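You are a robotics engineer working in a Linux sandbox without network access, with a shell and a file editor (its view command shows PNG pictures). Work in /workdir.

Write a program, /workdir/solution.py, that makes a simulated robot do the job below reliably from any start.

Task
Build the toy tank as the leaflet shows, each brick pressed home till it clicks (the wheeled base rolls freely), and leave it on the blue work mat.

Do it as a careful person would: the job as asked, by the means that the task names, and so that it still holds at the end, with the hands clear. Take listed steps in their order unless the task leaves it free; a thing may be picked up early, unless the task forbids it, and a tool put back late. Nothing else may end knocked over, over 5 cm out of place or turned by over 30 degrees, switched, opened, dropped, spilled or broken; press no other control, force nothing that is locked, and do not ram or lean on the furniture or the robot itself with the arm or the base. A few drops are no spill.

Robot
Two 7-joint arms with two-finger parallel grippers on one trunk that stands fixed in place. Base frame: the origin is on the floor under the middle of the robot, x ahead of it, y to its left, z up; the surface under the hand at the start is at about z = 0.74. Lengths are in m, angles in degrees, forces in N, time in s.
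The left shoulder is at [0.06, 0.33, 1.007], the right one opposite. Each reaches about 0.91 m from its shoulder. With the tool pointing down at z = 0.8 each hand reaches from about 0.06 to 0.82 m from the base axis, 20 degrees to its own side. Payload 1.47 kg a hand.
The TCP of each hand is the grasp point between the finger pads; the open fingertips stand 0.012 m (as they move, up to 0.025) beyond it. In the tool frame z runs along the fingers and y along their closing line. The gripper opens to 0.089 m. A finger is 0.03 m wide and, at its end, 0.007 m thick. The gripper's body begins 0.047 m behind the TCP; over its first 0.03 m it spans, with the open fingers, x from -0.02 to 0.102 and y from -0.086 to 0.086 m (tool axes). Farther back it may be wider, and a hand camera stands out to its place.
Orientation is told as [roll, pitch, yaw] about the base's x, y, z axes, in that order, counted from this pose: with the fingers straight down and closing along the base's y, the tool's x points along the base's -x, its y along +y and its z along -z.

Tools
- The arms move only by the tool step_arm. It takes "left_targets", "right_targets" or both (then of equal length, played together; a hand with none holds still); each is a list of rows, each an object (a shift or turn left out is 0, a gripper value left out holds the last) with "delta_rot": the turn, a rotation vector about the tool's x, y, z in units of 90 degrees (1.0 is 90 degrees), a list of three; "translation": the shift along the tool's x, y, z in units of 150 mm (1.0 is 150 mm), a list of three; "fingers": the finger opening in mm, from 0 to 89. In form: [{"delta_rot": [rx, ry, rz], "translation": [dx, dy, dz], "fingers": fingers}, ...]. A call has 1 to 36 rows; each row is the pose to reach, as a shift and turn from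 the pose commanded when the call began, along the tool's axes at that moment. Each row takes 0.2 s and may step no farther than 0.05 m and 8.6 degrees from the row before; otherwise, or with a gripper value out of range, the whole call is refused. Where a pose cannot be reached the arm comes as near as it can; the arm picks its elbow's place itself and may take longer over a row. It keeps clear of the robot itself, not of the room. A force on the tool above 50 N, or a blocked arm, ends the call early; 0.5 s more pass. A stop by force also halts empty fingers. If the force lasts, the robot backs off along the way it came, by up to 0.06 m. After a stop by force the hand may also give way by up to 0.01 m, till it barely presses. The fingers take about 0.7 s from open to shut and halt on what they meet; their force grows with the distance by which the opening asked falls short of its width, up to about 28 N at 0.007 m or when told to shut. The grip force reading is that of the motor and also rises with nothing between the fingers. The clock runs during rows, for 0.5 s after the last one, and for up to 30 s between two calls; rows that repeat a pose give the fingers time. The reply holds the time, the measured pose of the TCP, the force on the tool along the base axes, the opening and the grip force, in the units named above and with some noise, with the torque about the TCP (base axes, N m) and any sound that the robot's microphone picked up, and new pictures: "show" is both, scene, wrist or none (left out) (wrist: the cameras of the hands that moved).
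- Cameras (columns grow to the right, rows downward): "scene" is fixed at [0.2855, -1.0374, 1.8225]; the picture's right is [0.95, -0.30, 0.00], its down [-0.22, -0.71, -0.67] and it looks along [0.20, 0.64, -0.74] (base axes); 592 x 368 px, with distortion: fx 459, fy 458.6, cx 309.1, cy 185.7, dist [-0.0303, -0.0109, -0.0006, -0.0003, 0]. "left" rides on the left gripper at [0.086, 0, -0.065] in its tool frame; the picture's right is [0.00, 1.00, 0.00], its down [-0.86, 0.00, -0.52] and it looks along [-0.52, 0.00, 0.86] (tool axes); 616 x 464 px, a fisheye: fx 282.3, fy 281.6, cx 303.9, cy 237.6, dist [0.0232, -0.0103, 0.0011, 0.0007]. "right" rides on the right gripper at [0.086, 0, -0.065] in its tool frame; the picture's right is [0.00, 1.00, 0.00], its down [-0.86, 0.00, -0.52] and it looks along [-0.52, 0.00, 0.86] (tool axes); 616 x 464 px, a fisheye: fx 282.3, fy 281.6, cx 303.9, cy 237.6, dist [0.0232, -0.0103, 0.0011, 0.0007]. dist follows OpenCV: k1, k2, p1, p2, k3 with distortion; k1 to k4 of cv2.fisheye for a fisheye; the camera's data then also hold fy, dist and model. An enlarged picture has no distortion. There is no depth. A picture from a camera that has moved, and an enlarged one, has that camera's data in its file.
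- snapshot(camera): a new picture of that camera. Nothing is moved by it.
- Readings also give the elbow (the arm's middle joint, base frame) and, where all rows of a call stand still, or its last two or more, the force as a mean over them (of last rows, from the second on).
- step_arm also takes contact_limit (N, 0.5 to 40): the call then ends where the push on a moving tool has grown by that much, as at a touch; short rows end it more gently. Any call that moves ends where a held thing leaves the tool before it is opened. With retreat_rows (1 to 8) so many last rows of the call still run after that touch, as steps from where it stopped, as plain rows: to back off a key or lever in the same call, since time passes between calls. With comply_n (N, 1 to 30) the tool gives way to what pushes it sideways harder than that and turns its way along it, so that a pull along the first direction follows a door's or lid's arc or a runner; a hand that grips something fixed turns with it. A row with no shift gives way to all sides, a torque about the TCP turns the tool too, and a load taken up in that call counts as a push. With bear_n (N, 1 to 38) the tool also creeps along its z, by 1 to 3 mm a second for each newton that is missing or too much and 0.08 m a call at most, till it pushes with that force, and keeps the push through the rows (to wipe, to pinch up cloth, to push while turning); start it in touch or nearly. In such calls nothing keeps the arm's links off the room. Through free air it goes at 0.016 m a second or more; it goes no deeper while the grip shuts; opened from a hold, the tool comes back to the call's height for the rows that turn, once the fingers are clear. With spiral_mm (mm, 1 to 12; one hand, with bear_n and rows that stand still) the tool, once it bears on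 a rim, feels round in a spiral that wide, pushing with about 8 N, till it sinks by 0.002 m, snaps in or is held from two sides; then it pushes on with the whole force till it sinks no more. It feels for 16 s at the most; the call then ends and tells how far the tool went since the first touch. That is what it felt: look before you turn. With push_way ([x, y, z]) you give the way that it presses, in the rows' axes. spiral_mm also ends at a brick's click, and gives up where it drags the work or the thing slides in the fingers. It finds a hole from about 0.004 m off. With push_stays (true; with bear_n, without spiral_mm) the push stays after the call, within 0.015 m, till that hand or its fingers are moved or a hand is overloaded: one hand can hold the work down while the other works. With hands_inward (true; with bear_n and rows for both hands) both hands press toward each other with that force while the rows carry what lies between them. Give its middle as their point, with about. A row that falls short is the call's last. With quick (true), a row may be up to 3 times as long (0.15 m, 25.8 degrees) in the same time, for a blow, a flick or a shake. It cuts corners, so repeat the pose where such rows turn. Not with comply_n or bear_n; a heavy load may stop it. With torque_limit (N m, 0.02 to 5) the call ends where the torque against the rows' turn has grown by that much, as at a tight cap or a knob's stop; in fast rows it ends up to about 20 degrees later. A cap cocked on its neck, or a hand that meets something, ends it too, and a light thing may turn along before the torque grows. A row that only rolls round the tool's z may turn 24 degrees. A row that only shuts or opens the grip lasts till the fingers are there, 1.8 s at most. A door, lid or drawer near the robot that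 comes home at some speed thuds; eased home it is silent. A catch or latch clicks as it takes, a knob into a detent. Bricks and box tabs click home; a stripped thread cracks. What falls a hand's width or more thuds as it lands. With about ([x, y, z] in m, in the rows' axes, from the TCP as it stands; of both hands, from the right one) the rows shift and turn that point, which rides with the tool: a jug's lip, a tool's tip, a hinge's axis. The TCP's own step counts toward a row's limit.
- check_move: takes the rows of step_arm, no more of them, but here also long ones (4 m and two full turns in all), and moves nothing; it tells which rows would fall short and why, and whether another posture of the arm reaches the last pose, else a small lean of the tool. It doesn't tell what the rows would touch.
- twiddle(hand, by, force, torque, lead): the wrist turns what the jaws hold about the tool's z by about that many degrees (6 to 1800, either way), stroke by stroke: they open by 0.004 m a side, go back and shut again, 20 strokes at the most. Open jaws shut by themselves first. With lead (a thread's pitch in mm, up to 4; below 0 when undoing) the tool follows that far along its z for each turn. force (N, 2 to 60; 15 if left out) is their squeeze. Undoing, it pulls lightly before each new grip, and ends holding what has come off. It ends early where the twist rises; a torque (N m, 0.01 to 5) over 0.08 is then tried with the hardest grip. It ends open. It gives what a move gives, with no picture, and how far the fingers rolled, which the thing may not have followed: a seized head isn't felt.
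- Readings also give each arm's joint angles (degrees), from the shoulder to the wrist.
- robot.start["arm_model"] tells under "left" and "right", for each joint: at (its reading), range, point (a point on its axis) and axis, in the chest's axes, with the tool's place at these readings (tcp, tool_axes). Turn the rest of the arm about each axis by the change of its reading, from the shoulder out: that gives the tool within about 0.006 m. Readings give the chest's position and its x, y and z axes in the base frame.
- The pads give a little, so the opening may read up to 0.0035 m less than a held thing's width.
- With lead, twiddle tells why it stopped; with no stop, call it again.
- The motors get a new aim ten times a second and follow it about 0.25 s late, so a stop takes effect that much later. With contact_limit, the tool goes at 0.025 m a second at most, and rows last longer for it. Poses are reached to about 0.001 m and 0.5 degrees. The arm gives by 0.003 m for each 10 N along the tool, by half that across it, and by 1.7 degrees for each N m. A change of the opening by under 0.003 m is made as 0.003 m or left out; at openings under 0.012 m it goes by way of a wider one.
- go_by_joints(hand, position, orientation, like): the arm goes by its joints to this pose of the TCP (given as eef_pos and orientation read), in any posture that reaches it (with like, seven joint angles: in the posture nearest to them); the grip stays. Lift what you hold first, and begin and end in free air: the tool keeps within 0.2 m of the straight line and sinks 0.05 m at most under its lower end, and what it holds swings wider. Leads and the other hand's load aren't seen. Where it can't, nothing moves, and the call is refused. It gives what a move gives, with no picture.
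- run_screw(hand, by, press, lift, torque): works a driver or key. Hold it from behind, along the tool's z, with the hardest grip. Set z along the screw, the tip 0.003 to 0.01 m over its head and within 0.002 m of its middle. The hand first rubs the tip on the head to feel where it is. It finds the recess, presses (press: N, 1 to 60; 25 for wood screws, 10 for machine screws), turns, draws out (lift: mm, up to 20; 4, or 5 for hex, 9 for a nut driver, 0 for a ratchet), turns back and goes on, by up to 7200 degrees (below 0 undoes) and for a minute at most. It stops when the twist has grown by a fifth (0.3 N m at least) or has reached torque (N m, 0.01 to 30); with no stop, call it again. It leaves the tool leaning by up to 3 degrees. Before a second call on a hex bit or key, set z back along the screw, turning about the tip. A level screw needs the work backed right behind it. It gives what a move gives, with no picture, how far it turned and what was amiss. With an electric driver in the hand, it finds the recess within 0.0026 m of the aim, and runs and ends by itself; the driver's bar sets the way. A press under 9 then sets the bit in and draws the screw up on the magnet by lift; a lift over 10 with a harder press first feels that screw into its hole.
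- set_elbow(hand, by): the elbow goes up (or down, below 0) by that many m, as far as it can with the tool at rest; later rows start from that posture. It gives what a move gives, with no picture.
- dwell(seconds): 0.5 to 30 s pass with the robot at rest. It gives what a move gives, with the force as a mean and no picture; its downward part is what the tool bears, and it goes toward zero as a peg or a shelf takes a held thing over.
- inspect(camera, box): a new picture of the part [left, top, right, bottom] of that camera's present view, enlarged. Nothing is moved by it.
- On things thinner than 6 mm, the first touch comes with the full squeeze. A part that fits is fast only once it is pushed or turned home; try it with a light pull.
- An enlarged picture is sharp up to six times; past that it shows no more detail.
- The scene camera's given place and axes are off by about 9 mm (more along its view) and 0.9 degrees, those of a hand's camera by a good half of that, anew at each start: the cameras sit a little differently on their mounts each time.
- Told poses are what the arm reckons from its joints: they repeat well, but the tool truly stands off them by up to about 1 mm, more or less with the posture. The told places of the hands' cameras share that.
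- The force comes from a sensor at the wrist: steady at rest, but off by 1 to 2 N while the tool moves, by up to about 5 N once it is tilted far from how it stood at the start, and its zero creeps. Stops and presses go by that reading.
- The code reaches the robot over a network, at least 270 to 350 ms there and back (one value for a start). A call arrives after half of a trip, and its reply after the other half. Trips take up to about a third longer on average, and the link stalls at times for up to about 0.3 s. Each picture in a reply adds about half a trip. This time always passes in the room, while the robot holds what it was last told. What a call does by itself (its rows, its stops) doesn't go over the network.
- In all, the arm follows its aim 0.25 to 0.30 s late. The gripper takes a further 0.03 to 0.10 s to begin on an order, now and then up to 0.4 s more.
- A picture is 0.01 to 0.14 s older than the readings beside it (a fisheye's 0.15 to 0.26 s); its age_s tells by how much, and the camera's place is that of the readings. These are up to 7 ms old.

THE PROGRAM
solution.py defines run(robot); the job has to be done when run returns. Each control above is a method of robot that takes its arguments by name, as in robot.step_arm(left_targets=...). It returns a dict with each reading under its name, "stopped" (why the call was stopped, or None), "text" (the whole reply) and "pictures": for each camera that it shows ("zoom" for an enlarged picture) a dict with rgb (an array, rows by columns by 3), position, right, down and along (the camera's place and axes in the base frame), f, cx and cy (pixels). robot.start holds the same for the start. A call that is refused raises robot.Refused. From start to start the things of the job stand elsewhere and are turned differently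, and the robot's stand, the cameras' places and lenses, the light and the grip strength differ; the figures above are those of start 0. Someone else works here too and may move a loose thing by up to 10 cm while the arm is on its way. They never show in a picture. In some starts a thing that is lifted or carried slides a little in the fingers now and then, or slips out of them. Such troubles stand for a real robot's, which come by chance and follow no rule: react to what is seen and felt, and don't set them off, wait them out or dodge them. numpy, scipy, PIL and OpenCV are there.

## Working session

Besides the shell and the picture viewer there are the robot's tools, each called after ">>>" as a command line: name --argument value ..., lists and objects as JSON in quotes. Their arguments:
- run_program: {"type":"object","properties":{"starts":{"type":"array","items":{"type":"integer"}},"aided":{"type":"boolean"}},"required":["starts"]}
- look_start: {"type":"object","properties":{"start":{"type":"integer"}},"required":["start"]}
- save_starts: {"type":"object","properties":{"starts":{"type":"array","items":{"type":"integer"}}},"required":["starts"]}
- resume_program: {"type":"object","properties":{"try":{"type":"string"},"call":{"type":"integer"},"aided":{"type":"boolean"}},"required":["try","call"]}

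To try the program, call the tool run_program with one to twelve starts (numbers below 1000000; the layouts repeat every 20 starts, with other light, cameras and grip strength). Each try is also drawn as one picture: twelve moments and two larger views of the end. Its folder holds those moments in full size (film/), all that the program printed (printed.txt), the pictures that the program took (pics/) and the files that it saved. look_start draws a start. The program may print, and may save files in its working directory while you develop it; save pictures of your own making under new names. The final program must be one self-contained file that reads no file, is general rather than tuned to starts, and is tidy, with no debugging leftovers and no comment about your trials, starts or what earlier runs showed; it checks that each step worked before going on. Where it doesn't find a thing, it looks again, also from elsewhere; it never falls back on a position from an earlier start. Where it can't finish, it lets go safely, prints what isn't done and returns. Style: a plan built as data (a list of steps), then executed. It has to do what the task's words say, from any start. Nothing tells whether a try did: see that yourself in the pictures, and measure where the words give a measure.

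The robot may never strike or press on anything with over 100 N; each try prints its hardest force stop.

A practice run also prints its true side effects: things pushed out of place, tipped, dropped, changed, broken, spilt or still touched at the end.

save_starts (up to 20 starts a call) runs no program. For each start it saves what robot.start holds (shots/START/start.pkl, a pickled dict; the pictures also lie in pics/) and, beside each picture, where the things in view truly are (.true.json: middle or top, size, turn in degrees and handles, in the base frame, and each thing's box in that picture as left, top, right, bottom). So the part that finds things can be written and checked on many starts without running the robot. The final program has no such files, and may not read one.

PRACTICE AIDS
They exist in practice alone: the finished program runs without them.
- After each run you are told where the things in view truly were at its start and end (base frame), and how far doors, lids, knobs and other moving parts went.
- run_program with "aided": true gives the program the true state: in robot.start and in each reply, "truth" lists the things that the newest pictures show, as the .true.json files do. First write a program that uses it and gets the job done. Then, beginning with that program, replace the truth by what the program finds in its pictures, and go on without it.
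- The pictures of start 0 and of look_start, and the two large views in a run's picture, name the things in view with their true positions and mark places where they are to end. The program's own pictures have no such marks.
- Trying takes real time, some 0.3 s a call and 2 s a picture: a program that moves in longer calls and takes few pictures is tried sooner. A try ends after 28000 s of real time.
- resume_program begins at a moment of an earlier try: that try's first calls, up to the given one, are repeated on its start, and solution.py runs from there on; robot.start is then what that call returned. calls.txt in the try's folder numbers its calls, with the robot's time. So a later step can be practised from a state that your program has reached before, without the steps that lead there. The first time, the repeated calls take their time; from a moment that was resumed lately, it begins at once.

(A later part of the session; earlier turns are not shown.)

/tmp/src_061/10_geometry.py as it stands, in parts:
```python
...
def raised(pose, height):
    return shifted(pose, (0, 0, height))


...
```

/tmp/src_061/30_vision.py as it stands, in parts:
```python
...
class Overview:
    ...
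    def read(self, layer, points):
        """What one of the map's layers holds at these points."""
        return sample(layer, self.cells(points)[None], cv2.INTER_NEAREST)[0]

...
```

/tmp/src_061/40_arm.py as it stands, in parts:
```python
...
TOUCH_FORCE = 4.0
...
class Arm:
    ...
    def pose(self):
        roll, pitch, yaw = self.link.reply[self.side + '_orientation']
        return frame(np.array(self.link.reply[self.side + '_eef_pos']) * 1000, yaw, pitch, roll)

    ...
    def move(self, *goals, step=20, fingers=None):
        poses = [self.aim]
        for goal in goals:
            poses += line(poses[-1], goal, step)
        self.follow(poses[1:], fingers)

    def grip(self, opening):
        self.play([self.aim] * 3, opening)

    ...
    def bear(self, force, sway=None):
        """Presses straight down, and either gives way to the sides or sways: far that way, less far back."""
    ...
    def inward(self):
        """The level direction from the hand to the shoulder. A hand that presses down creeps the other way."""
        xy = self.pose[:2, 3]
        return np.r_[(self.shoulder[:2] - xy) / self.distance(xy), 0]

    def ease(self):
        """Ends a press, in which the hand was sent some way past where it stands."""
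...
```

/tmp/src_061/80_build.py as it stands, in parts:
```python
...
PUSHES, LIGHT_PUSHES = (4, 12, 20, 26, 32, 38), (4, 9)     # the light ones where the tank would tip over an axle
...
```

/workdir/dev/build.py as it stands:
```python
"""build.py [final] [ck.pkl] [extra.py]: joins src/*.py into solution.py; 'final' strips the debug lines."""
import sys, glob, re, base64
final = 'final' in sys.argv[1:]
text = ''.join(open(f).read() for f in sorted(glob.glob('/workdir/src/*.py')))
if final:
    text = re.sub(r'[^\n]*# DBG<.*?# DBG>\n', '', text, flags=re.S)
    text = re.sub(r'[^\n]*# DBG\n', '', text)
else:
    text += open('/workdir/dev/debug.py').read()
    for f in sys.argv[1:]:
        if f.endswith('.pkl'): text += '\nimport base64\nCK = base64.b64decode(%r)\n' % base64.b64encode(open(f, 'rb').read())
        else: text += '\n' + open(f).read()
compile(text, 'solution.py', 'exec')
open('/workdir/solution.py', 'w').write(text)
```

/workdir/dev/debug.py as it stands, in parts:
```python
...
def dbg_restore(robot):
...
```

```bash
cd /workdir; ls runs | grep -E "start(12|32|52|72|92)$"; ls runs/055_start72/ck*.pkl | sort -V | tail -8; grep -n "CHECKPOINT" runs/055_start72/log.txt | tail -8; cat > dev/t_132.py <<'EOF'
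def run(robot):
    w, n = dbg_restore(robot)
    arm = w.right; arm.aim = arm.pose; arm.load = None
    z0 = arm.pose[2, 3]
    call = w.link.call
    def logged(control, **a):
        r = call(control, **a)
        print(control, a.get('bear_n'), 'z %.1f' % (r['right_eef_pos'][2] * 1000 - z0), r['right_contact_force'], r['right_ft_torque'], [x for x in r['text'].splitlines() if x.startswith('heard')], r['stopped'])
        return r
    w.link.call = logged
    across = arm.pose[:3, 1] * np.sign(arm.inward() @ arm.pose[:3, 1])
    for force, sway in (TOUCH_FORCE, None), (TOUCH_FORCE, 2.4 * across), (0.7 * 23, None), (23, None):
        arm.bear(force, sway)
    arm.ease()
    arm.grip(arm.opening + 9)
    top = arm.pose
    arm.move(raised(arm.aim, 32))
    arm.grip(0)
    arm.move(raised(top, 18))
    for force in PUSHES:
        arm.bear(force)
    arm.ease()
    arm.move(raised(arm.aim, 30))
EOF
```

```text
016_start12
034_start32
041_start12
046_start52
055_start72
061_start92
runs/055_start72/ck762.pkl
runs/055_start72/ck777.pkl
runs/055_start72/ck785.pkl
runs/055_start72/ck800.pkl
runs/055_start72/ck827.pkl
runs/055_start72/ck839.pkl
runs/055_start72/ck847.pkl
runs/055_start72/ck862.pkl
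892:[1490|1646] CHECKPOINT h15 call 762
908:[1518|1684] CHECKPOINT 16 call 777
915:[1537|1699] CHECKPOINT h16 call 785
931:[1565|1738] CHECKPOINT 17 call 800
946:[1628|1781] CHECKPOINT h17 call 827
961:[1651|1807] CHECKPOINT 18 call 839
968:[1671|1818] CHECKPOINT h18 call 847
984:[1699|1849] CHECKPOINT 19 call 862
```

```bash
cd /workdir; python dev/build.py runs/055_start72/ck785.pkl dev/t_132.py && tail -3 solution.py
```

```text
        arm.bear(force)
    arm.ease()
    arm.move(raised(arm.aim, 30))
```

>>> resume_program --try "073_start132" --call 931

```text
start 132: the program ran to its end; ended at 1741 s after 21 calls; force stops 0; side effects: none; picture: runs/074_start132/film.png
truly, at the start (base frame, m): blue work mat top [0.65, -0.1, 0.742], turned -90.0 degrees; dark grey wheeled base middle [0.769, -0.469, 0.758], turned -42.0 degrees; black two-by-six building plate middle [0.726, 0.189, 0.745], turned -3.0 degrees; black two-by-six building plate middle [0.61, 0.047, 0.747], turned 10.0 degrees; black two-by-six building plate middle [0.505, -0.309, 0.745], turned -7.0 degrees; green two-by-six brick middle [0.847, 0.259, 0.752], turned -118.0 degrees; green two-by-six brick middle [0.613, 0.232, 0.752], turned -126.0 degrees; yellow round brick middle [0.611, 0.138, 0.752], turned 78.0 degrees; yellow round brick middle [0.445, -0.185, 0.752], turned -45.0 degrees; green two-by-four sloped brick middle [0.506, 0.197, 0.752], turned -58.0 degrees; beige two-by-four building plate middle [0.623, -0.352, 0.745], turned 24.0 degrees; grey round brick middle [0.689, 0.111, 0.752], turned 133.0 degrees; light green two-by-four sloped brick middle [0.448, -0.08, 0.752], turned 155.0 degrees; light green two-by-four brick middle [0.591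, 0.36, 0.752], turned 26.0 degrees; brown round brick middle [0.505, -0.217, 0.752], turned 83.0 degrees; dark grey one-by-eight brick middle [0.584, -0.517, 0.752], turned 55.0 degrees
truly, at the end (base frame, m): blue work mat top [0.65, -0.1, 0.742], turned -90.0 degrees; dark grey wheeled base middle [0.635, -0.126, 0.76], turned -69.0 degrees; black two-by-six building plate middle [0.653, -0.17, 0.779], turned -159.0 degrees; black two-by-six building plate middle [0.618, -0.081, 0.779], turned -159.0 degrees; black two-by-six building plate middle [0.636, -0.126, 0.779], turned 21.0 degrees; green two-by-six brick middle [0.66, -0.099, 0.792], turned -69.0 degrees; green two-by-six brick middle [0.6, -0.122, 0.792], turned -69.0 degrees; yellow round brick middle [0.693, -0.164, 0.792], turned 69.0 degrees; yellow round brick middle [0.618, -0.192, 0.792], turned 6.0 degrees; green two-by-four sloped brick middle [0.653, -0.17, 0.792], turned -69.0 degrees; beige two-by-four building plate middle [0.618, -0.081, 0.805], turned 21.0 degrees; grey round brick middle [0.643, -0.166, 0.811], turned 139.0 degrees; light green two-by-four sloped brick middle [0.641, -0.14, 0.811], turned -69.0 degrees; light green two-by-four brick middle [0.63, -0.111, 0.811], turned 21.0 degrees; brown round brick middle [0.618, -0.081, 0.818], turned 21.0 degrees; dark grey one-by-eight brick middle [0.64, -0.158, 0.831], turned 111.0 degrees
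step_arm 4.0 z -3.2 [-1.5, -0.3, 5.0] [-0.07, 0.12, -0.02] [] None
step_arm 4.0 z -3.3 [-1.2, -0.1, 3.9] [-0.09, 0.09, 0.0] [] None
step_arm 16.099999999999998 z -4.0 [-3.3, -0.7, 16.0] [-0.06, 0.17, 0.01] [] None
step_arm 23 z -6.5 [-5.2, -1.5, 22.5] [-0.21, 0.3, 0.02] [] None
step_arm None z -6.4 [-4.6, -1.3, 11.3] [-0.16, 0.13, 0.01] ['heard: click'] None
step_arm None z -6.1 [-3.4, -0.9, 6.4] [-0.2, 0.25, 0.0] [] None
step_arm None z -6.0 [-2.2, -0.6, 3.0] [-0.12, 0.3, 0.01] [] None
step_arm None z -6.0 [0.7, 0.7, 0.8] [-0.1, 0.09, 0.03] [] None
step_arm None z 26.1 [0.6, 0.3, 0.7] [-0.05, 0.08, 0.01] [] None
step_arm None z 25.9 [0.5, 0.3, 0.7] [-0.05, 0.06, 0.02] [] None
step_arm None z 11.8 [0.3, 0.1, 1.0] [-0.03, 0.05, 0.02] [] None
step_arm 4 z 6.5 [0.8, 0.2, 1.0] [-0.03, 0.11, 0.02] [] None
step_arm 12 z 2.6 [-3.6, -1.7, 12.4] [-0.05, 0.19, 0.01] [] None
step_arm 20 z 2.5 [-3.6, -1.4, 19.5] [-0.08, 0.17, 0.01] [] None
step_arm 26 z 2.3 [-2.8, -1.1, 25.4] [-0.1, 0.13, 0.01] [] None
step_arm 32 z 2.2 [-2.8, -0.9, 30.7] [-0.11, 0.08, 0.01] [] None
step_arm 38 z 2.3 [-3.2, -1.1, 37.7] [-0.11, 0.06, 0.01] [] None
step_arm None z 2.4 [-4.2, -1.3, 19.5] [-0.16, 0.15, 0.0] [] None
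step_arm None z 3.0 [-3.8, -1.3, 11.6] [-0.13, 0.12, 0.0] [] None
step_arm None z 3.5 [-1.8, -0.2, 5.2] [-0.15, 0.09, 0.0] [] None
step_arm None z 31.2 [0.7, 0.5, 0.6] [-0.08, 0.09, 0.02] [] None
```

```bash
cd /workdir; cat > solution.py <<'EOF'
def run(robot):
    s = robot.start
    print(s.get('time'), s.get('right_eef_pos'), s.get('right_contact_force'), [r for r in s['text'].splitlines() if r.startswith('heard') or 'stopped' in r])
EOF
```

```text
(no output)
```

>>> resume_program --try "073_start132" --call 935

```text
start 132: the program ran to its end; ended at 1711 s after 0 calls; force stops 0; side effects: show tank is still touched; picture: runs/075_start132/film.png
truly, at the start (base frame, m): blue work mat top [0.65, -0.1, 0.742], turned -90.0 degrees; dark grey wheeled base middle [0.769, -0.469, 0.758], turned -42.0 degrees; black two-by-six building plate middle [0.726, 0.189, 0.745], turned -3.0 degrees; black two-by-six building plate middle [0.61, 0.047, 0.747], turned 10.0 degrees; black two-by-six building plate middle [0.505, -0.309, 0.745], turned -7.0 degrees; green two-by-six brick middle [0.847, 0.259, 0.752], turned -118.0 degrees; green two-by-six brick middle [0.613, 0.232, 0.752], turned -126.0 degrees; yellow round brick middle [0.611, 0.138, 0.752], turned 78.0 degrees; yellow round brick middle [0.445, -0.185, 0.752], turned -45.0 degrees; green two-by-four sloped brick middle [0.506, 0.197, 0.752], turned -58.0 degrees; beige two-by-four building plate middle [0.623, -0.352, 0.745], turned 24.0 degrees; grey round brick middle [0.689, 0.111, 0.752], turned 133.0 degrees; light green two-by-four sloped brick middle [0.448, -0.08, 0.752], turned 155.0 degrees; light green two-by-four brick middle [0.591, 0.36, 0.752],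 turned 26.0 degrees; brown round brick middle [0.505, -0.217, 0.752], turned 83.0 degrees; dark grey one-by-eight brick middle [0.584, -0.517, 0.752], turned 55.0 degrees
truly, at the end (base frame, m): dark grey wheeled base middle [0.635, -0.125, 0.76], turned -69.0 degrees; black two-by-six building plate middle [0.652, -0.17, 0.779], turned -159.0 degrees; black two-by-six building plate middle [0.618, -0.081, 0.779], turned -159.0 degrees; green two-by-six brick middle [0.659, -0.099, 0.792], turned -69.0 degrees; green two-by-six brick middle [0.599, -0.122, 0.792], turned -69.0 degrees; yellow round brick middle [0.692, -0.164, 0.792], turned 69.0 degrees; yellow round brick middle [0.618, -0.192, 0.792], turned 6.0 degrees; green two-by-four sloped brick middle [0.652, -0.17, 0.792], turned -69.0 degrees; beige two-by-four building plate middle [0.618, -0.081, 0.805], turned 21.0 degrees; light green two-by-four sloped brick middle [0.641, -0.14, 0.811], turned -69.0 degrees; light green two-by-four brick middle [0.629, -0.11, 0.811], turned 21.0 degrees; brown round brick middle [0.618, -0.081, 0.818], turned 21.0 degrees; dark grey one-by-eight brick middle [0.639, -0.158, 0.831], turned 111.0 degrees; light green one-by-three brick middle [0.64, -0.115, 0.831], turned 111.0 degrees; black round brick middle [0.604, -0.112, 0.831], turned -65.0 degrees; green two-by-three building plate middle [0.632, -0.118, 0.844], turned 111.0 degrees
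1711.0 [0.6346, -0.1246, 0.8637] [-5.3, -1.6, 22.7] []
```

>>> resume_program --try "073_start132" --call 936

```text
start 132: the program ran to its end; ended at 1713 s after 0 calls; force stops 0; side effects: show tank is still touched; picture: runs/076_start132/film.png
truly, at the start (base frame, m): blue work mat top [0.65, -0.1, 0.742], turned -90.0 degrees; dark grey wheeled base middle [0.769, -0.469, 0.758], turned -42.0 degrees; black two-by-six building plate middle [0.726, 0.189, 0.745], turned -3.0 degrees; black two-by-six building plate middle [0.61, 0.047, 0.747], turned 10.0 degrees; black two-by-six building plate middle [0.505, -0.309, 0.745], turned -7.0 degrees; green two-by-six brick middle [0.847, 0.259, 0.752], turned -118.0 degrees; green two-by-six brick middle [0.613, 0.232, 0.752], turned -126.0 degrees; yellow round brick middle [0.611, 0.138, 0.752], turned 78.0 degrees; yellow round brick middle [0.445, -0.185, 0.752], turned -45.0 degrees; green two-by-four sloped brick middle [0.506, 0.197, 0.752], turned -58.0 degrees; beige two-by-four building plate middle [0.623, -0.352, 0.745], turned 24.0 degrees; grey round brick middle [0.689, 0.111, 0.752], turned 133.0 degrees; light green two-by-four sloped brick middle [0.448, -0.08, 0.752], turned 155.0 degrees; light green two-by-four brick middle [0.591, 0.36, 0.752], turned 26.0 degrees; brown round brick middle [0.505, -0.217, 0.752], turned 83.0 degrees; dark grey one-by-eight brick middle [0.584, -0.517, 0.752], turned 55.0 degrees
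truly, at the end (base frame, m): dark grey wheeled base middle [0.635, -0.126, 0.76], turned -69.0 degrees; black two-by-six building plate middle [0.652, -0.17, 0.779], turned -159.0 degrees; black two-by-six building plate middle [0.618, -0.081, 0.779], turned -159.0 degrees; green two-by-six brick middle [0.659, -0.099, 0.792], turned -69.0 degrees; green two-by-six brick middle [0.599, -0.122, 0.792], turned -69.0 degrees; yellow round brick middle [0.693, -0.164, 0.792], turned 69.0 degrees; yellow round brick middle [0.618, -0.192, 0.792], turned 6.0 degrees; green two-by-four sloped brick middle [0.652, -0.17, 0.792], turned -69.0 degrees; beige two-by-four building plate middle [0.618, -0.081, 0.805], turned 21.0 degrees; light green two-by-four sloped brick middle [0.641, -0.14, 0.811], turned -69.0 degrees; light green two-by-four brick middle [0.629, -0.111, 0.811], turned 21.0 degrees; brown round brick middle [0.618, -0.081, 0.818], turned 21.0 degrees; dark grey one-by-eight brick middle [0.639, -0.158, 0.831], turned 111.0 degrees; light green one-by-three brick middle [0.64, -0.115, 0.831], turned 111.0 degrees; black round brick middle [0.604, -0.112, 0.831], turned -65.0 degrees; green two-by-three building plate middle [0.632, -0.118, 0.844], turned 111.0 degrees
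1712.8 [0.635, -0.1246, 0.8637] [-4.5, -1.6, 11.4] []
```

>>> resume_program --try "073_start132" --call 937

```text
start 132: the program ran to its end; ended at 1715 s after 0 calls; force stops 0; side effects: show tank is still touched; picture: runs/077_start132/film.png
truly, at the start (base frame, m): blue work mat top [0.65, -0.1, 0.742], turned -90.0 degrees; dark grey wheeled base middle [0.769, -0.469, 0.758], turned -42.0 degrees; black two-by-six building plate middle [0.726, 0.189, 0.745], turned -3.0 degrees; black two-by-six building plate middle [0.61, 0.047, 0.747], turned 10.0 degrees; black two-by-six building plate middle [0.505, -0.309, 0.745], turned -7.0 degrees; green two-by-six brick middle [0.847, 0.259, 0.752], turned -118.0 degrees; green two-by-six brick middle [0.613, 0.232, 0.752], turned -126.0 degrees; yellow round brick middle [0.611, 0.138, 0.752], turned 78.0 degrees; yellow round brick middle [0.445, -0.185, 0.752], turned -45.0 degrees; green two-by-four sloped brick middle [0.506, 0.197, 0.752], turned -58.0 degrees; beige two-by-four building plate middle [0.623, -0.352, 0.745], turned 24.0 degrees; grey round brick middle [0.689, 0.111, 0.752], turned 133.0 degrees; light green two-by-four sloped brick middle [0.448, -0.08, 0.752], turned 155.0 degrees; light green two-by-four brick middle [0.591, 0.36, 0.752], turned 26.0 degrees; brown round brick middle [0.505, -0.217, 0.752], turned 83.0 degrees; dark grey one-by-eight brick middle [0.584, -0.517, 0.752], turned 55.0 degrees
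truly, at the end (base frame, m): dark grey wheeled base middle [0.635, -0.125, 0.761], turned -69.0 degrees; black two-by-six building plate middle [0.652, -0.17, 0.78], turned -159.0 degrees; black two-by-six building plate middle [0.618, -0.08, 0.78], turned -159.0 degrees; green two-by-six brick middle [0.659, -0.098, 0.792], turned -69.0 degrees; green two-by-six brick middle [0.6, -0.121, 0.793], turned -69.0 degrees; yellow round brick middle [0.693, -0.163, 0.792], turned 69.0 degrees; yellow round brick middle [0.618, -0.191, 0.793], turned 6.0 degrees; green two-by-four sloped brick middle [0.653, -0.17, 0.793], turned -69.0 degrees; beige two-by-four building plate middle [0.618, -0.08, 0.805], turned 21.0 degrees; light green two-by-four sloped brick middle [0.641, -0.14, 0.812], turned -69.0 degrees; light green two-by-four brick middle [0.63, -0.11, 0.812], turned 21.0 degrees; brown round brick middle [0.618, -0.08, 0.818], turned 21.0 degrees; dark grey one-by-eight brick middle [0.64, -0.157, 0.831], turned 111.0 degrees; light green one-by-three brick middle [0.64, -0.114, 0.831], turned 111.0 degrees; black round brick middle [0.605, -0.111, 0.831], turned -65.0 degrees; green two-by-three building plate middle [0.633, -0.117, 0.844], turned 111.0 degrees
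1714.4 [0.6359, -0.1236, 0.8641] [-2.7, -0.8, 5.1] []
```

>>> resume_program --try "073_start132" --call 938

```text
start 132: the program ran to its end; ended at 1716 s after 0 calls; force stops 0; side effects: show tank is still touched; picture: runs/078_start132/film.png
truly, at the start (base frame, m): blue work mat top [0.65, -0.1, 0.742], turned -90.0 degrees; dark grey wheeled base middle [0.769, -0.469, 0.758], turned -42.0 degrees; black two-by-six building plate middle [0.726, 0.189, 0.745], turned -3.0 degrees; black two-by-six building plate middle [0.61, 0.047, 0.747], turned 10.0 degrees; black two-by-six building plate middle [0.505, -0.309, 0.745], turned -7.0 degrees; green two-by-six brick middle [0.847, 0.259, 0.752], turned -118.0 degrees; green two-by-six brick middle [0.613, 0.232, 0.752], turned -126.0 degrees; yellow round brick middle [0.611, 0.138, 0.752], turned 78.0 degrees; yellow round brick middle [0.445, -0.185, 0.752], turned -45.0 degrees; green two-by-four sloped brick middle [0.506, 0.197, 0.752], turned -58.0 degrees; beige two-by-four building plate middle [0.623, -0.352, 0.745], turned 24.0 degrees; grey round brick middle [0.689, 0.111, 0.752], turned 133.0 degrees; light green two-by-four sloped brick middle [0.448, -0.08, 0.752], turned 155.0 degrees; light green two-by-four brick middle [0.591, 0.36, 0.752], turned 26.0 degrees; brown round brick middle [0.505, -0.217, 0.752], turned 83.0 degrees; dark grey one-by-eight brick middle [0.584, -0.517, 0.752], turned 55.0 degrees
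truly, at the end (base frame, m): dark grey wheeled base middle [0.635, -0.126, 0.761], turned -69.0 degrees; black two-by-six building plate middle [0.653, -0.17, 0.78], turned -159.0 degrees; black two-by-six building plate middle [0.618, -0.081, 0.78], turned -159.0 degrees; green two-by-six brick middle [0.66, -0.099, 0.792], turned -69.0 degrees; green two-by-six brick middle [0.6, -0.122, 0.793], turned -69.0 degrees; yellow round brick middle [0.694, -0.163, 0.792], turned 69.0 degrees; yellow round brick middle [0.619, -0.192, 0.793], turned 6.0 degrees; green two-by-four sloped brick middle [0.653, -0.17, 0.793], turned -69.0 degrees; beige two-by-four building plate middle [0.619, -0.081, 0.806], turned 21.0 degrees; light green two-by-four sloped brick middle [0.642, -0.14, 0.812], turned -69.0 degrees; light green two-by-four brick middle [0.63, -0.11, 0.812], turned 21.0 degrees; brown round brick middle [0.619, -0.08, 0.818], turned 21.0 degrees; dark grey one-by-eight brick middle [0.641, -0.158, 0.831], turned 111.0 degrees; light green one-by-three brick middle [0.641, -0.115, 0.831], turned 111.0 degrees; black round brick middle [0.605, -0.111, 0.832], turned -65.0 degrees; green two-by-three building plate middle [0.634, -0.117, 0.844], turned 111.0 degrees
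1715.9 [0.6367, -0.1241, 0.8643] [-2.9, -0.9, 4.4] []
```

>>> resume_program --try "073_start132" --call 934

```text
start 132: the program ran to its end; ended at 1709 s after 0 calls; force stops 0; side effects: show tank is still touched; picture: runs/079_start132/film.png
truly, at the start (base frame, m): blue work mat top [0.65, -0.1, 0.742], turned -90.0 degrees; dark grey wheeled base middle [0.769, -0.469, 0.758], turned -42.0 degrees; black two-by-six building plate middle [0.726, 0.189, 0.745], turned -3.0 degrees; black two-by-six building plate middle [0.61, 0.047, 0.747], turned 10.0 degrees; black two-by-six building plate middle [0.505, -0.309, 0.745], turned -7.0 degrees; green two-by-six brick middle [0.847, 0.259, 0.752], turned -118.0 degrees; green two-by-six brick middle [0.613, 0.232, 0.752], turned -126.0 degrees; yellow round brick middle [0.611, 0.138, 0.752], turned 78.0 degrees; yellow round brick middle [0.445, -0.185, 0.752], turned -45.0 degrees; green two-by-four sloped brick middle [0.506, 0.197, 0.752], turned -58.0 degrees; beige two-by-four building plate middle [0.623, -0.352, 0.745], turned 24.0 degrees; grey round brick middle [0.689, 0.111, 0.752], turned 133.0 degrees; light green two-by-four sloped brick middle [0.448, -0.08, 0.752], turned 155.0 degrees; light green two-by-four brick middle [0.591, 0.36, 0.752], turned 26.0 degrees; brown round brick middle [0.505, -0.217, 0.752], turned 83.0 degrees; dark grey one-by-eight brick middle [0.584, -0.517, 0.752], turned 55.0 degrees
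truly, at the end (base frame, m): dark grey wheeled base middle [0.635, -0.125, 0.76], turned -69.0 degrees; black two-by-six building plate middle [0.652, -0.17, 0.779], turned -159.0 degrees; black two-by-six building plate middle [0.618, -0.081, 0.779], turned -159.0 degrees; green two-by-six brick middle [0.659, -0.099, 0.792], turned -69.0 degrees; green two-by-six brick middle [0.599, -0.122, 0.792], turned -69.0 degrees; yellow round brick middle [0.692, -0.163, 0.792], turned 69.0 degrees; yellow round brick middle [0.618, -0.192, 0.792], turned 6.0 degrees; green two-by-four sloped brick middle [0.652, -0.17, 0.792], turned -69.0 degrees; beige two-by-four building plate middle [0.618, -0.081, 0.805], turned 21.0 degrees; light green two-by-four sloped brick middle [0.641, -0.14, 0.811], turned -69.0 degrees; light green two-by-four brick middle [0.629, -0.11, 0.811], turned 21.0 degrees; brown round brick middle [0.618, -0.081, 0.818], turned 21.0 degrees; dark grey one-by-eight brick middle [0.639, -0.158, 0.831], turned 111.0 degrees; light green one-by-three brick middle [0.64, -0.115, 0.831], turned 111.0 degrees; black round brick middle [0.604, -0.112, 0.831], turned -65.0 degrees; green two-by-three building plate middle [0.632, -0.118, 0.846], turned 111.0 degrees
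1709.2 [0.6347, -0.1247, 0.8662] [-3.2, -0.9, 15.9] []
```

```bash
cd /workdir; cat > dev/t_132.py <<'EOF'
def run(robot):
    w, n = dbg_restore(robot)
    arm = w.right; arm.aim = arm.pose; arm.load = None
    z0 = arm.pose[2, 3]
    call = w.link.call
    def logged(control, **a):
        r = call(control, **a)
        print(control, a.get('bear_n'), 'z %.1f' % (r['right_eef_pos'][2] * 1000 - z0) if 'right_eef_pos' in r else '', r.get('right_contact_force'), [x for x in r['text'].splitlines() if x.startswith('heard')], r.get('stopped'))
        return r
    w.link.call = logged
    w.link.call('inspect', camera='right', box=[200, 150, 400, 350])
    import time; time.sleep(1.0)
    arm.grip(arm.opening + 9)
    top = arm.pose
    arm.move(raised(arm.aim, 32))
    arm.grip(0)
    arm.move(raised(top, 15))
    for force in PUSHES:
        arm.bear(force)
    arm.ease()
    arm.move(raised(arm.aim, 30))
EOF
python dev/build.py runs/055_start72/ck785.pkl dev/t_132.py
```

```text
(no output)
```

>>> resume_program --try "073_start132" --call 938

```text
start 132: the program ran to its end; ended at 1744 s after 16 calls; force stops 0; side effects: none; picture: runs/080_start132/film.png
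truly, at the start (base frame, m): blue work mat top [0.65, -0.1, 0.742], turned -90.0 degrees; dark grey wheeled base middle [0.769, -0.469, 0.758], turned -42.0 degrees; black two-by-six building plate middle [0.726, 0.189, 0.745], turned -3.0 degrees; black two-by-six building plate middle [0.61, 0.047, 0.747], turned 10.0 degrees; black two-by-six building plate middle [0.505, -0.309, 0.745], turned -7.0 degrees; green two-by-six brick middle [0.847, 0.259, 0.752], turned -118.0 degrees; green two-by-six brick middle [0.613, 0.232, 0.752], turned -126.0 degrees; yellow round brick middle [0.611, 0.138, 0.752], turned 78.0 degrees; yellow round brick middle [0.445, -0.185, 0.752], turned -45.0 degrees; green two-by-four sloped brick middle [0.506, 0.197, 0.752], turned -58.0 degrees; beige two-by-four building plate middle [0.623, -0.352, 0.745], turned 24.0 degrees; grey round brick middle [0.689, 0.111, 0.752], turned 133.0 degrees; light green two-by-four sloped brick middle [0.448, -0.08, 0.752], turned 155.0 degrees; light green two-by-four brick middle [0.591, 0.36, 0.752], turned 26.0 degrees; brown round brick middle [0.505, -0.217, 0.752], turned 83.0 degrees; dark grey one-by-eight brick middle [0.584, -0.517, 0.752], turned 55.0 degrees
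truly, at the end (base frame, m): dark grey wheeled base middle [0.636, -0.127, 0.76], turned -69.0 degrees; black two-by-six building plate middle [0.653, -0.171, 0.779], turned -159.0 degrees; black two-by-six building plate middle [0.619, -0.082, 0.779], turned -159.0 degrees; green two-by-six brick middle [0.66, -0.1, 0.792], turned -69.0 degrees; green two-by-six brick middle [0.6, -0.123, 0.792], turned -69.0 degrees; yellow round brick middle [0.694, -0.165, 0.792], turned 69.0 degrees; yellow round brick middle [0.619, -0.193, 0.792], turned 6.0 degrees; green two-by-four sloped brick middle [0.653, -0.171, 0.792], turned -69.0 degrees; beige two-by-four building plate middle [0.619, -0.082, 0.805], turned 21.0 degrees; grey round brick middle [0.643, -0.167, 0.811], turned 139.0 degrees; light green two-by-four sloped brick middle [0.642, -0.141, 0.811], turned -69.0 degrees; light green two-by-four brick middle [0.63, -0.112, 0.811], turned 21.0 degrees; brown round brick middle [0.619, -0.082, 0.818], turned 21.0 degrees; dark grey one-by-eight brick middle [0.64, -0.159, 0.831], turned 111.0 degrees; light green one-by-three brick middle [0.641, -0.116, 0.831], turned 111.0 degrees; black round brick middle [0.605, -0.113, 0.831], turned -65.0 degrees
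inspect None  None [] None
step_arm None z 0.0 [0.9, 0.2, 0.6] ['heard: pop'] None
step_arm None z 31.2 [0.5, 0.1, 0.6] [] None
step_arm None z 31.5 [0.5, 0.1, 0.7] [] None
step_arm None z 14.5 [0.4, 0.5, 0.9] [] None
step_arm 4 z 9.0 [0.6, 0.3, 1.2] [] None
step_arm 12 z 8.7 [-2.5, -1.0, 11.0] ['heard: click'] None
step_arm 20 z 8.6 [-2.0, -0.7, 18.3] [] None
step_arm 26 z 8.4 [-2.5, -1.0, 25.4] [] None
step_arm 32 z 8.0 [-1.8, -0.6, 30.9] [] None
step_arm 38 z 7.9 [-1.5, -0.5, 36.5] [] None
step_arm None z 8.1 [-2.4, -0.9, 19.8] [] None
step_arm None z 8.8 [-3.6, -1.3, 11.0] [] None
step_arm None z 9.4 [-1.5, -0.8, 5.8] [] None
step_arm None z 35.9 [1.0, 0.7, 1.0] [] None
step_arm None z 39.4 [0.6, 0.6, 0.3] [] None
```

```bash
cd /workdir; python - <<'EOF'
s=open('dev/t_132.py').read()
s=s.replace("    import time; time.sleep(1.0)\n","    import time; time.sleep(1.0)\n    w.link.call('dwell', seconds=2)\n    for force in (12, 20, 25):\n        arm.bear(force)\n    arm.ease()\n    w.link.call('inspect', camera='right', box=[200, 150, 400, 350])\n")
open('dev/t_132b.py','w').write(s)
EOF
python dev/build.py runs/055_start72/ck785.pkl dev/t_132b.py
```

```text
(no output)
```

>>> resume_program --try "073_start132" --call 938

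```text
start 132: the program ran to its end; ended at 1758 s after 24 calls; force stops 0; side effects: none; picture: runs/081_start132/film.png
truly, at the start (base frame, m): blue work mat top [0.65, -0.1, 0.742], turned -90.0 degrees; dark grey wheeled base middle [0.769, -0.469, 0.758], turned -42.0 degrees; black two-by-six building plate middle [0.726, 0.189, 0.745], turned -3.0 degrees; black two-by-six building plate middle [0.61, 0.047, 0.747], turned 10.0 degrees; black two-by-six building plate middle [0.505, -0.309, 0.745], turned -7.0 degrees; green two-by-six brick middle [0.847, 0.259, 0.752], turned -118.0 degrees; green two-by-six brick middle [0.613, 0.232, 0.752], turned -126.0 degrees; yellow round brick middle [0.611, 0.138, 0.752], turned 78.0 degrees; yellow round brick middle [0.445, -0.185, 0.752], turned -45.0 degrees; green two-by-four sloped brick middle [0.506, 0.197, 0.752], turned -58.0 degrees; beige two-by-four building plate middle [0.623, -0.352, 0.745], turned 24.0 degrees; grey round brick middle [0.689, 0.111, 0.752], turned 133.0 degrees; light green two-by-four sloped brick middle [0.448, -0.08, 0.752], turned 155.0 degrees; light green two-by-four brick middle [0.591, 0.36, 0.752], turned 26.0 degrees; brown round brick middle [0.505, -0.217, 0.752], turned 83.0 degrees; dark grey one-by-eight brick middle [0.584, -0.517, 0.752], turned 55.0 degrees
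truly, at the end (base frame, m): dark grey wheeled base middle [0.636, -0.125, 0.76], turned -69.0 degrees; black two-by-six building plate middle [0.653, -0.17, 0.779], turned -159.0 degrees; black two-by-six building plate middle [0.619, -0.081, 0.779], turned -159.0 degrees; green two-by-six brick middle [0.66, -0.099, 0.792], turned -69.0 degrees; green two-by-six brick middle [0.6, -0.122, 0.792], turned -69.0 degrees; yellow round brick middle [0.694, -0.163, 0.792], turned 69.0 degrees; yellow round brick middle [0.619, -0.192, 0.792], turned 6.0 degrees; green two-by-four sloped brick middle [0.653, -0.17, 0.792], turned -69.0 degrees; beige two-by-four building plate middle [0.619, -0.081, 0.805], turned 21.0 degrees; grey round brick middle [0.643, -0.165, 0.811], turned 139.0 degrees; light green two-by-four sloped brick middle [0.642, -0.14, 0.811], turned -69.0 degrees; light green two-by-four brick middle [0.63, -0.11, 0.811], turned 21.0 degrees; brown round brick middle [0.619, -0.081, 0.818], turned 21.0 degrees; dark grey one-by-eight brick middle [0.64, -0.158, 0.831], turned 111.0 degrees; light green one-by-three brick middle [0.641, -0.115, 0.831], turned 111.0 degrees; black round brick middle [0.605, -0.112, 0.831], turned -65.0 degrees
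inspect None  None [] None
dwell None z 0.0 [-2.6, -0.9, 4.3] ['heard: pop'] None
step_arm 12 z -0.5 [-3.6, -1.0, 10.5] [] None
step_arm 20 z -0.6 [-3.1, -0.9, 19.4] ['heard: click'] None
step_arm 25 z -0.8 [-2.1, -0.7, 23.8] [] None
step_arm None z -0.8 [-4.6, -1.9, 14.0] [] None
step_arm None z -0.3 [-2.0, -1.0, 6.0] [] None
step_arm None z -0.3 [-1.5, -0.6, 3.6] [] None
inspect None  None [] None
step_arm None z -0.4 [1.2, 0.5, 0.9] [] None
step_arm None z 31.0 [0.6, 0.5, 1.1] [] None
step_arm None z 30.9 [0.6, 0.5, 1.1] [] None
step_arm None z 14.5 [0.6, 0.4, 1.1] [] None
step_arm 4 z 10.2 [0.7, 0.6, 1.0] [] None
step_arm 12 z 8.6 [-3.4, -1.2, 11.6] [] None
step_arm 20 z 8.4 [-2.1, -0.6, 18.5] [] None
step_arm 26 z 8.2 [-2.1, -0.6, 24.2] [] None
step_arm 32 z 7.9 [-1.9, -0.4, 30.7] [] None
step_arm 38 z 7.8 [-1.5, -0.5, 36.1] [] None
step_arm None z 8.1 [-2.3, -0.8, 19.5] [] None
step_arm None z 8.8 [-3.6, -1.4, 12.0] [] None
step_arm None z 9.4 [-1.5, -0.7, 5.5] [] None
step_arm None z 36.0 [0.6, 0.3, 0.8] [] None
step_arm None z 39.9 [0.9, 0.3, 0.7] [] None
```

```bash
cd /workdir; cp /tmp/final_062.py solution.py; for d in runs/073_start* runs/062_start*; do cmp -s solution.py $d/solution.py || echo "differs $d"; done; python -c "import ast;ast.parse(open('solution.py').read());print('parses')"; grep -c -i "dbg\|open(\|pickle" solution.py; cat runs/062_start*/printed.txt runs/073_start*/printed.txt | sort | uniq -c
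```

```text
parses
0
      2 The tank stands on the mat with all parts flush. Clicks that were not heard: 1.
     22 The tank stands on the mat, and all 19 parts clicked home.
```

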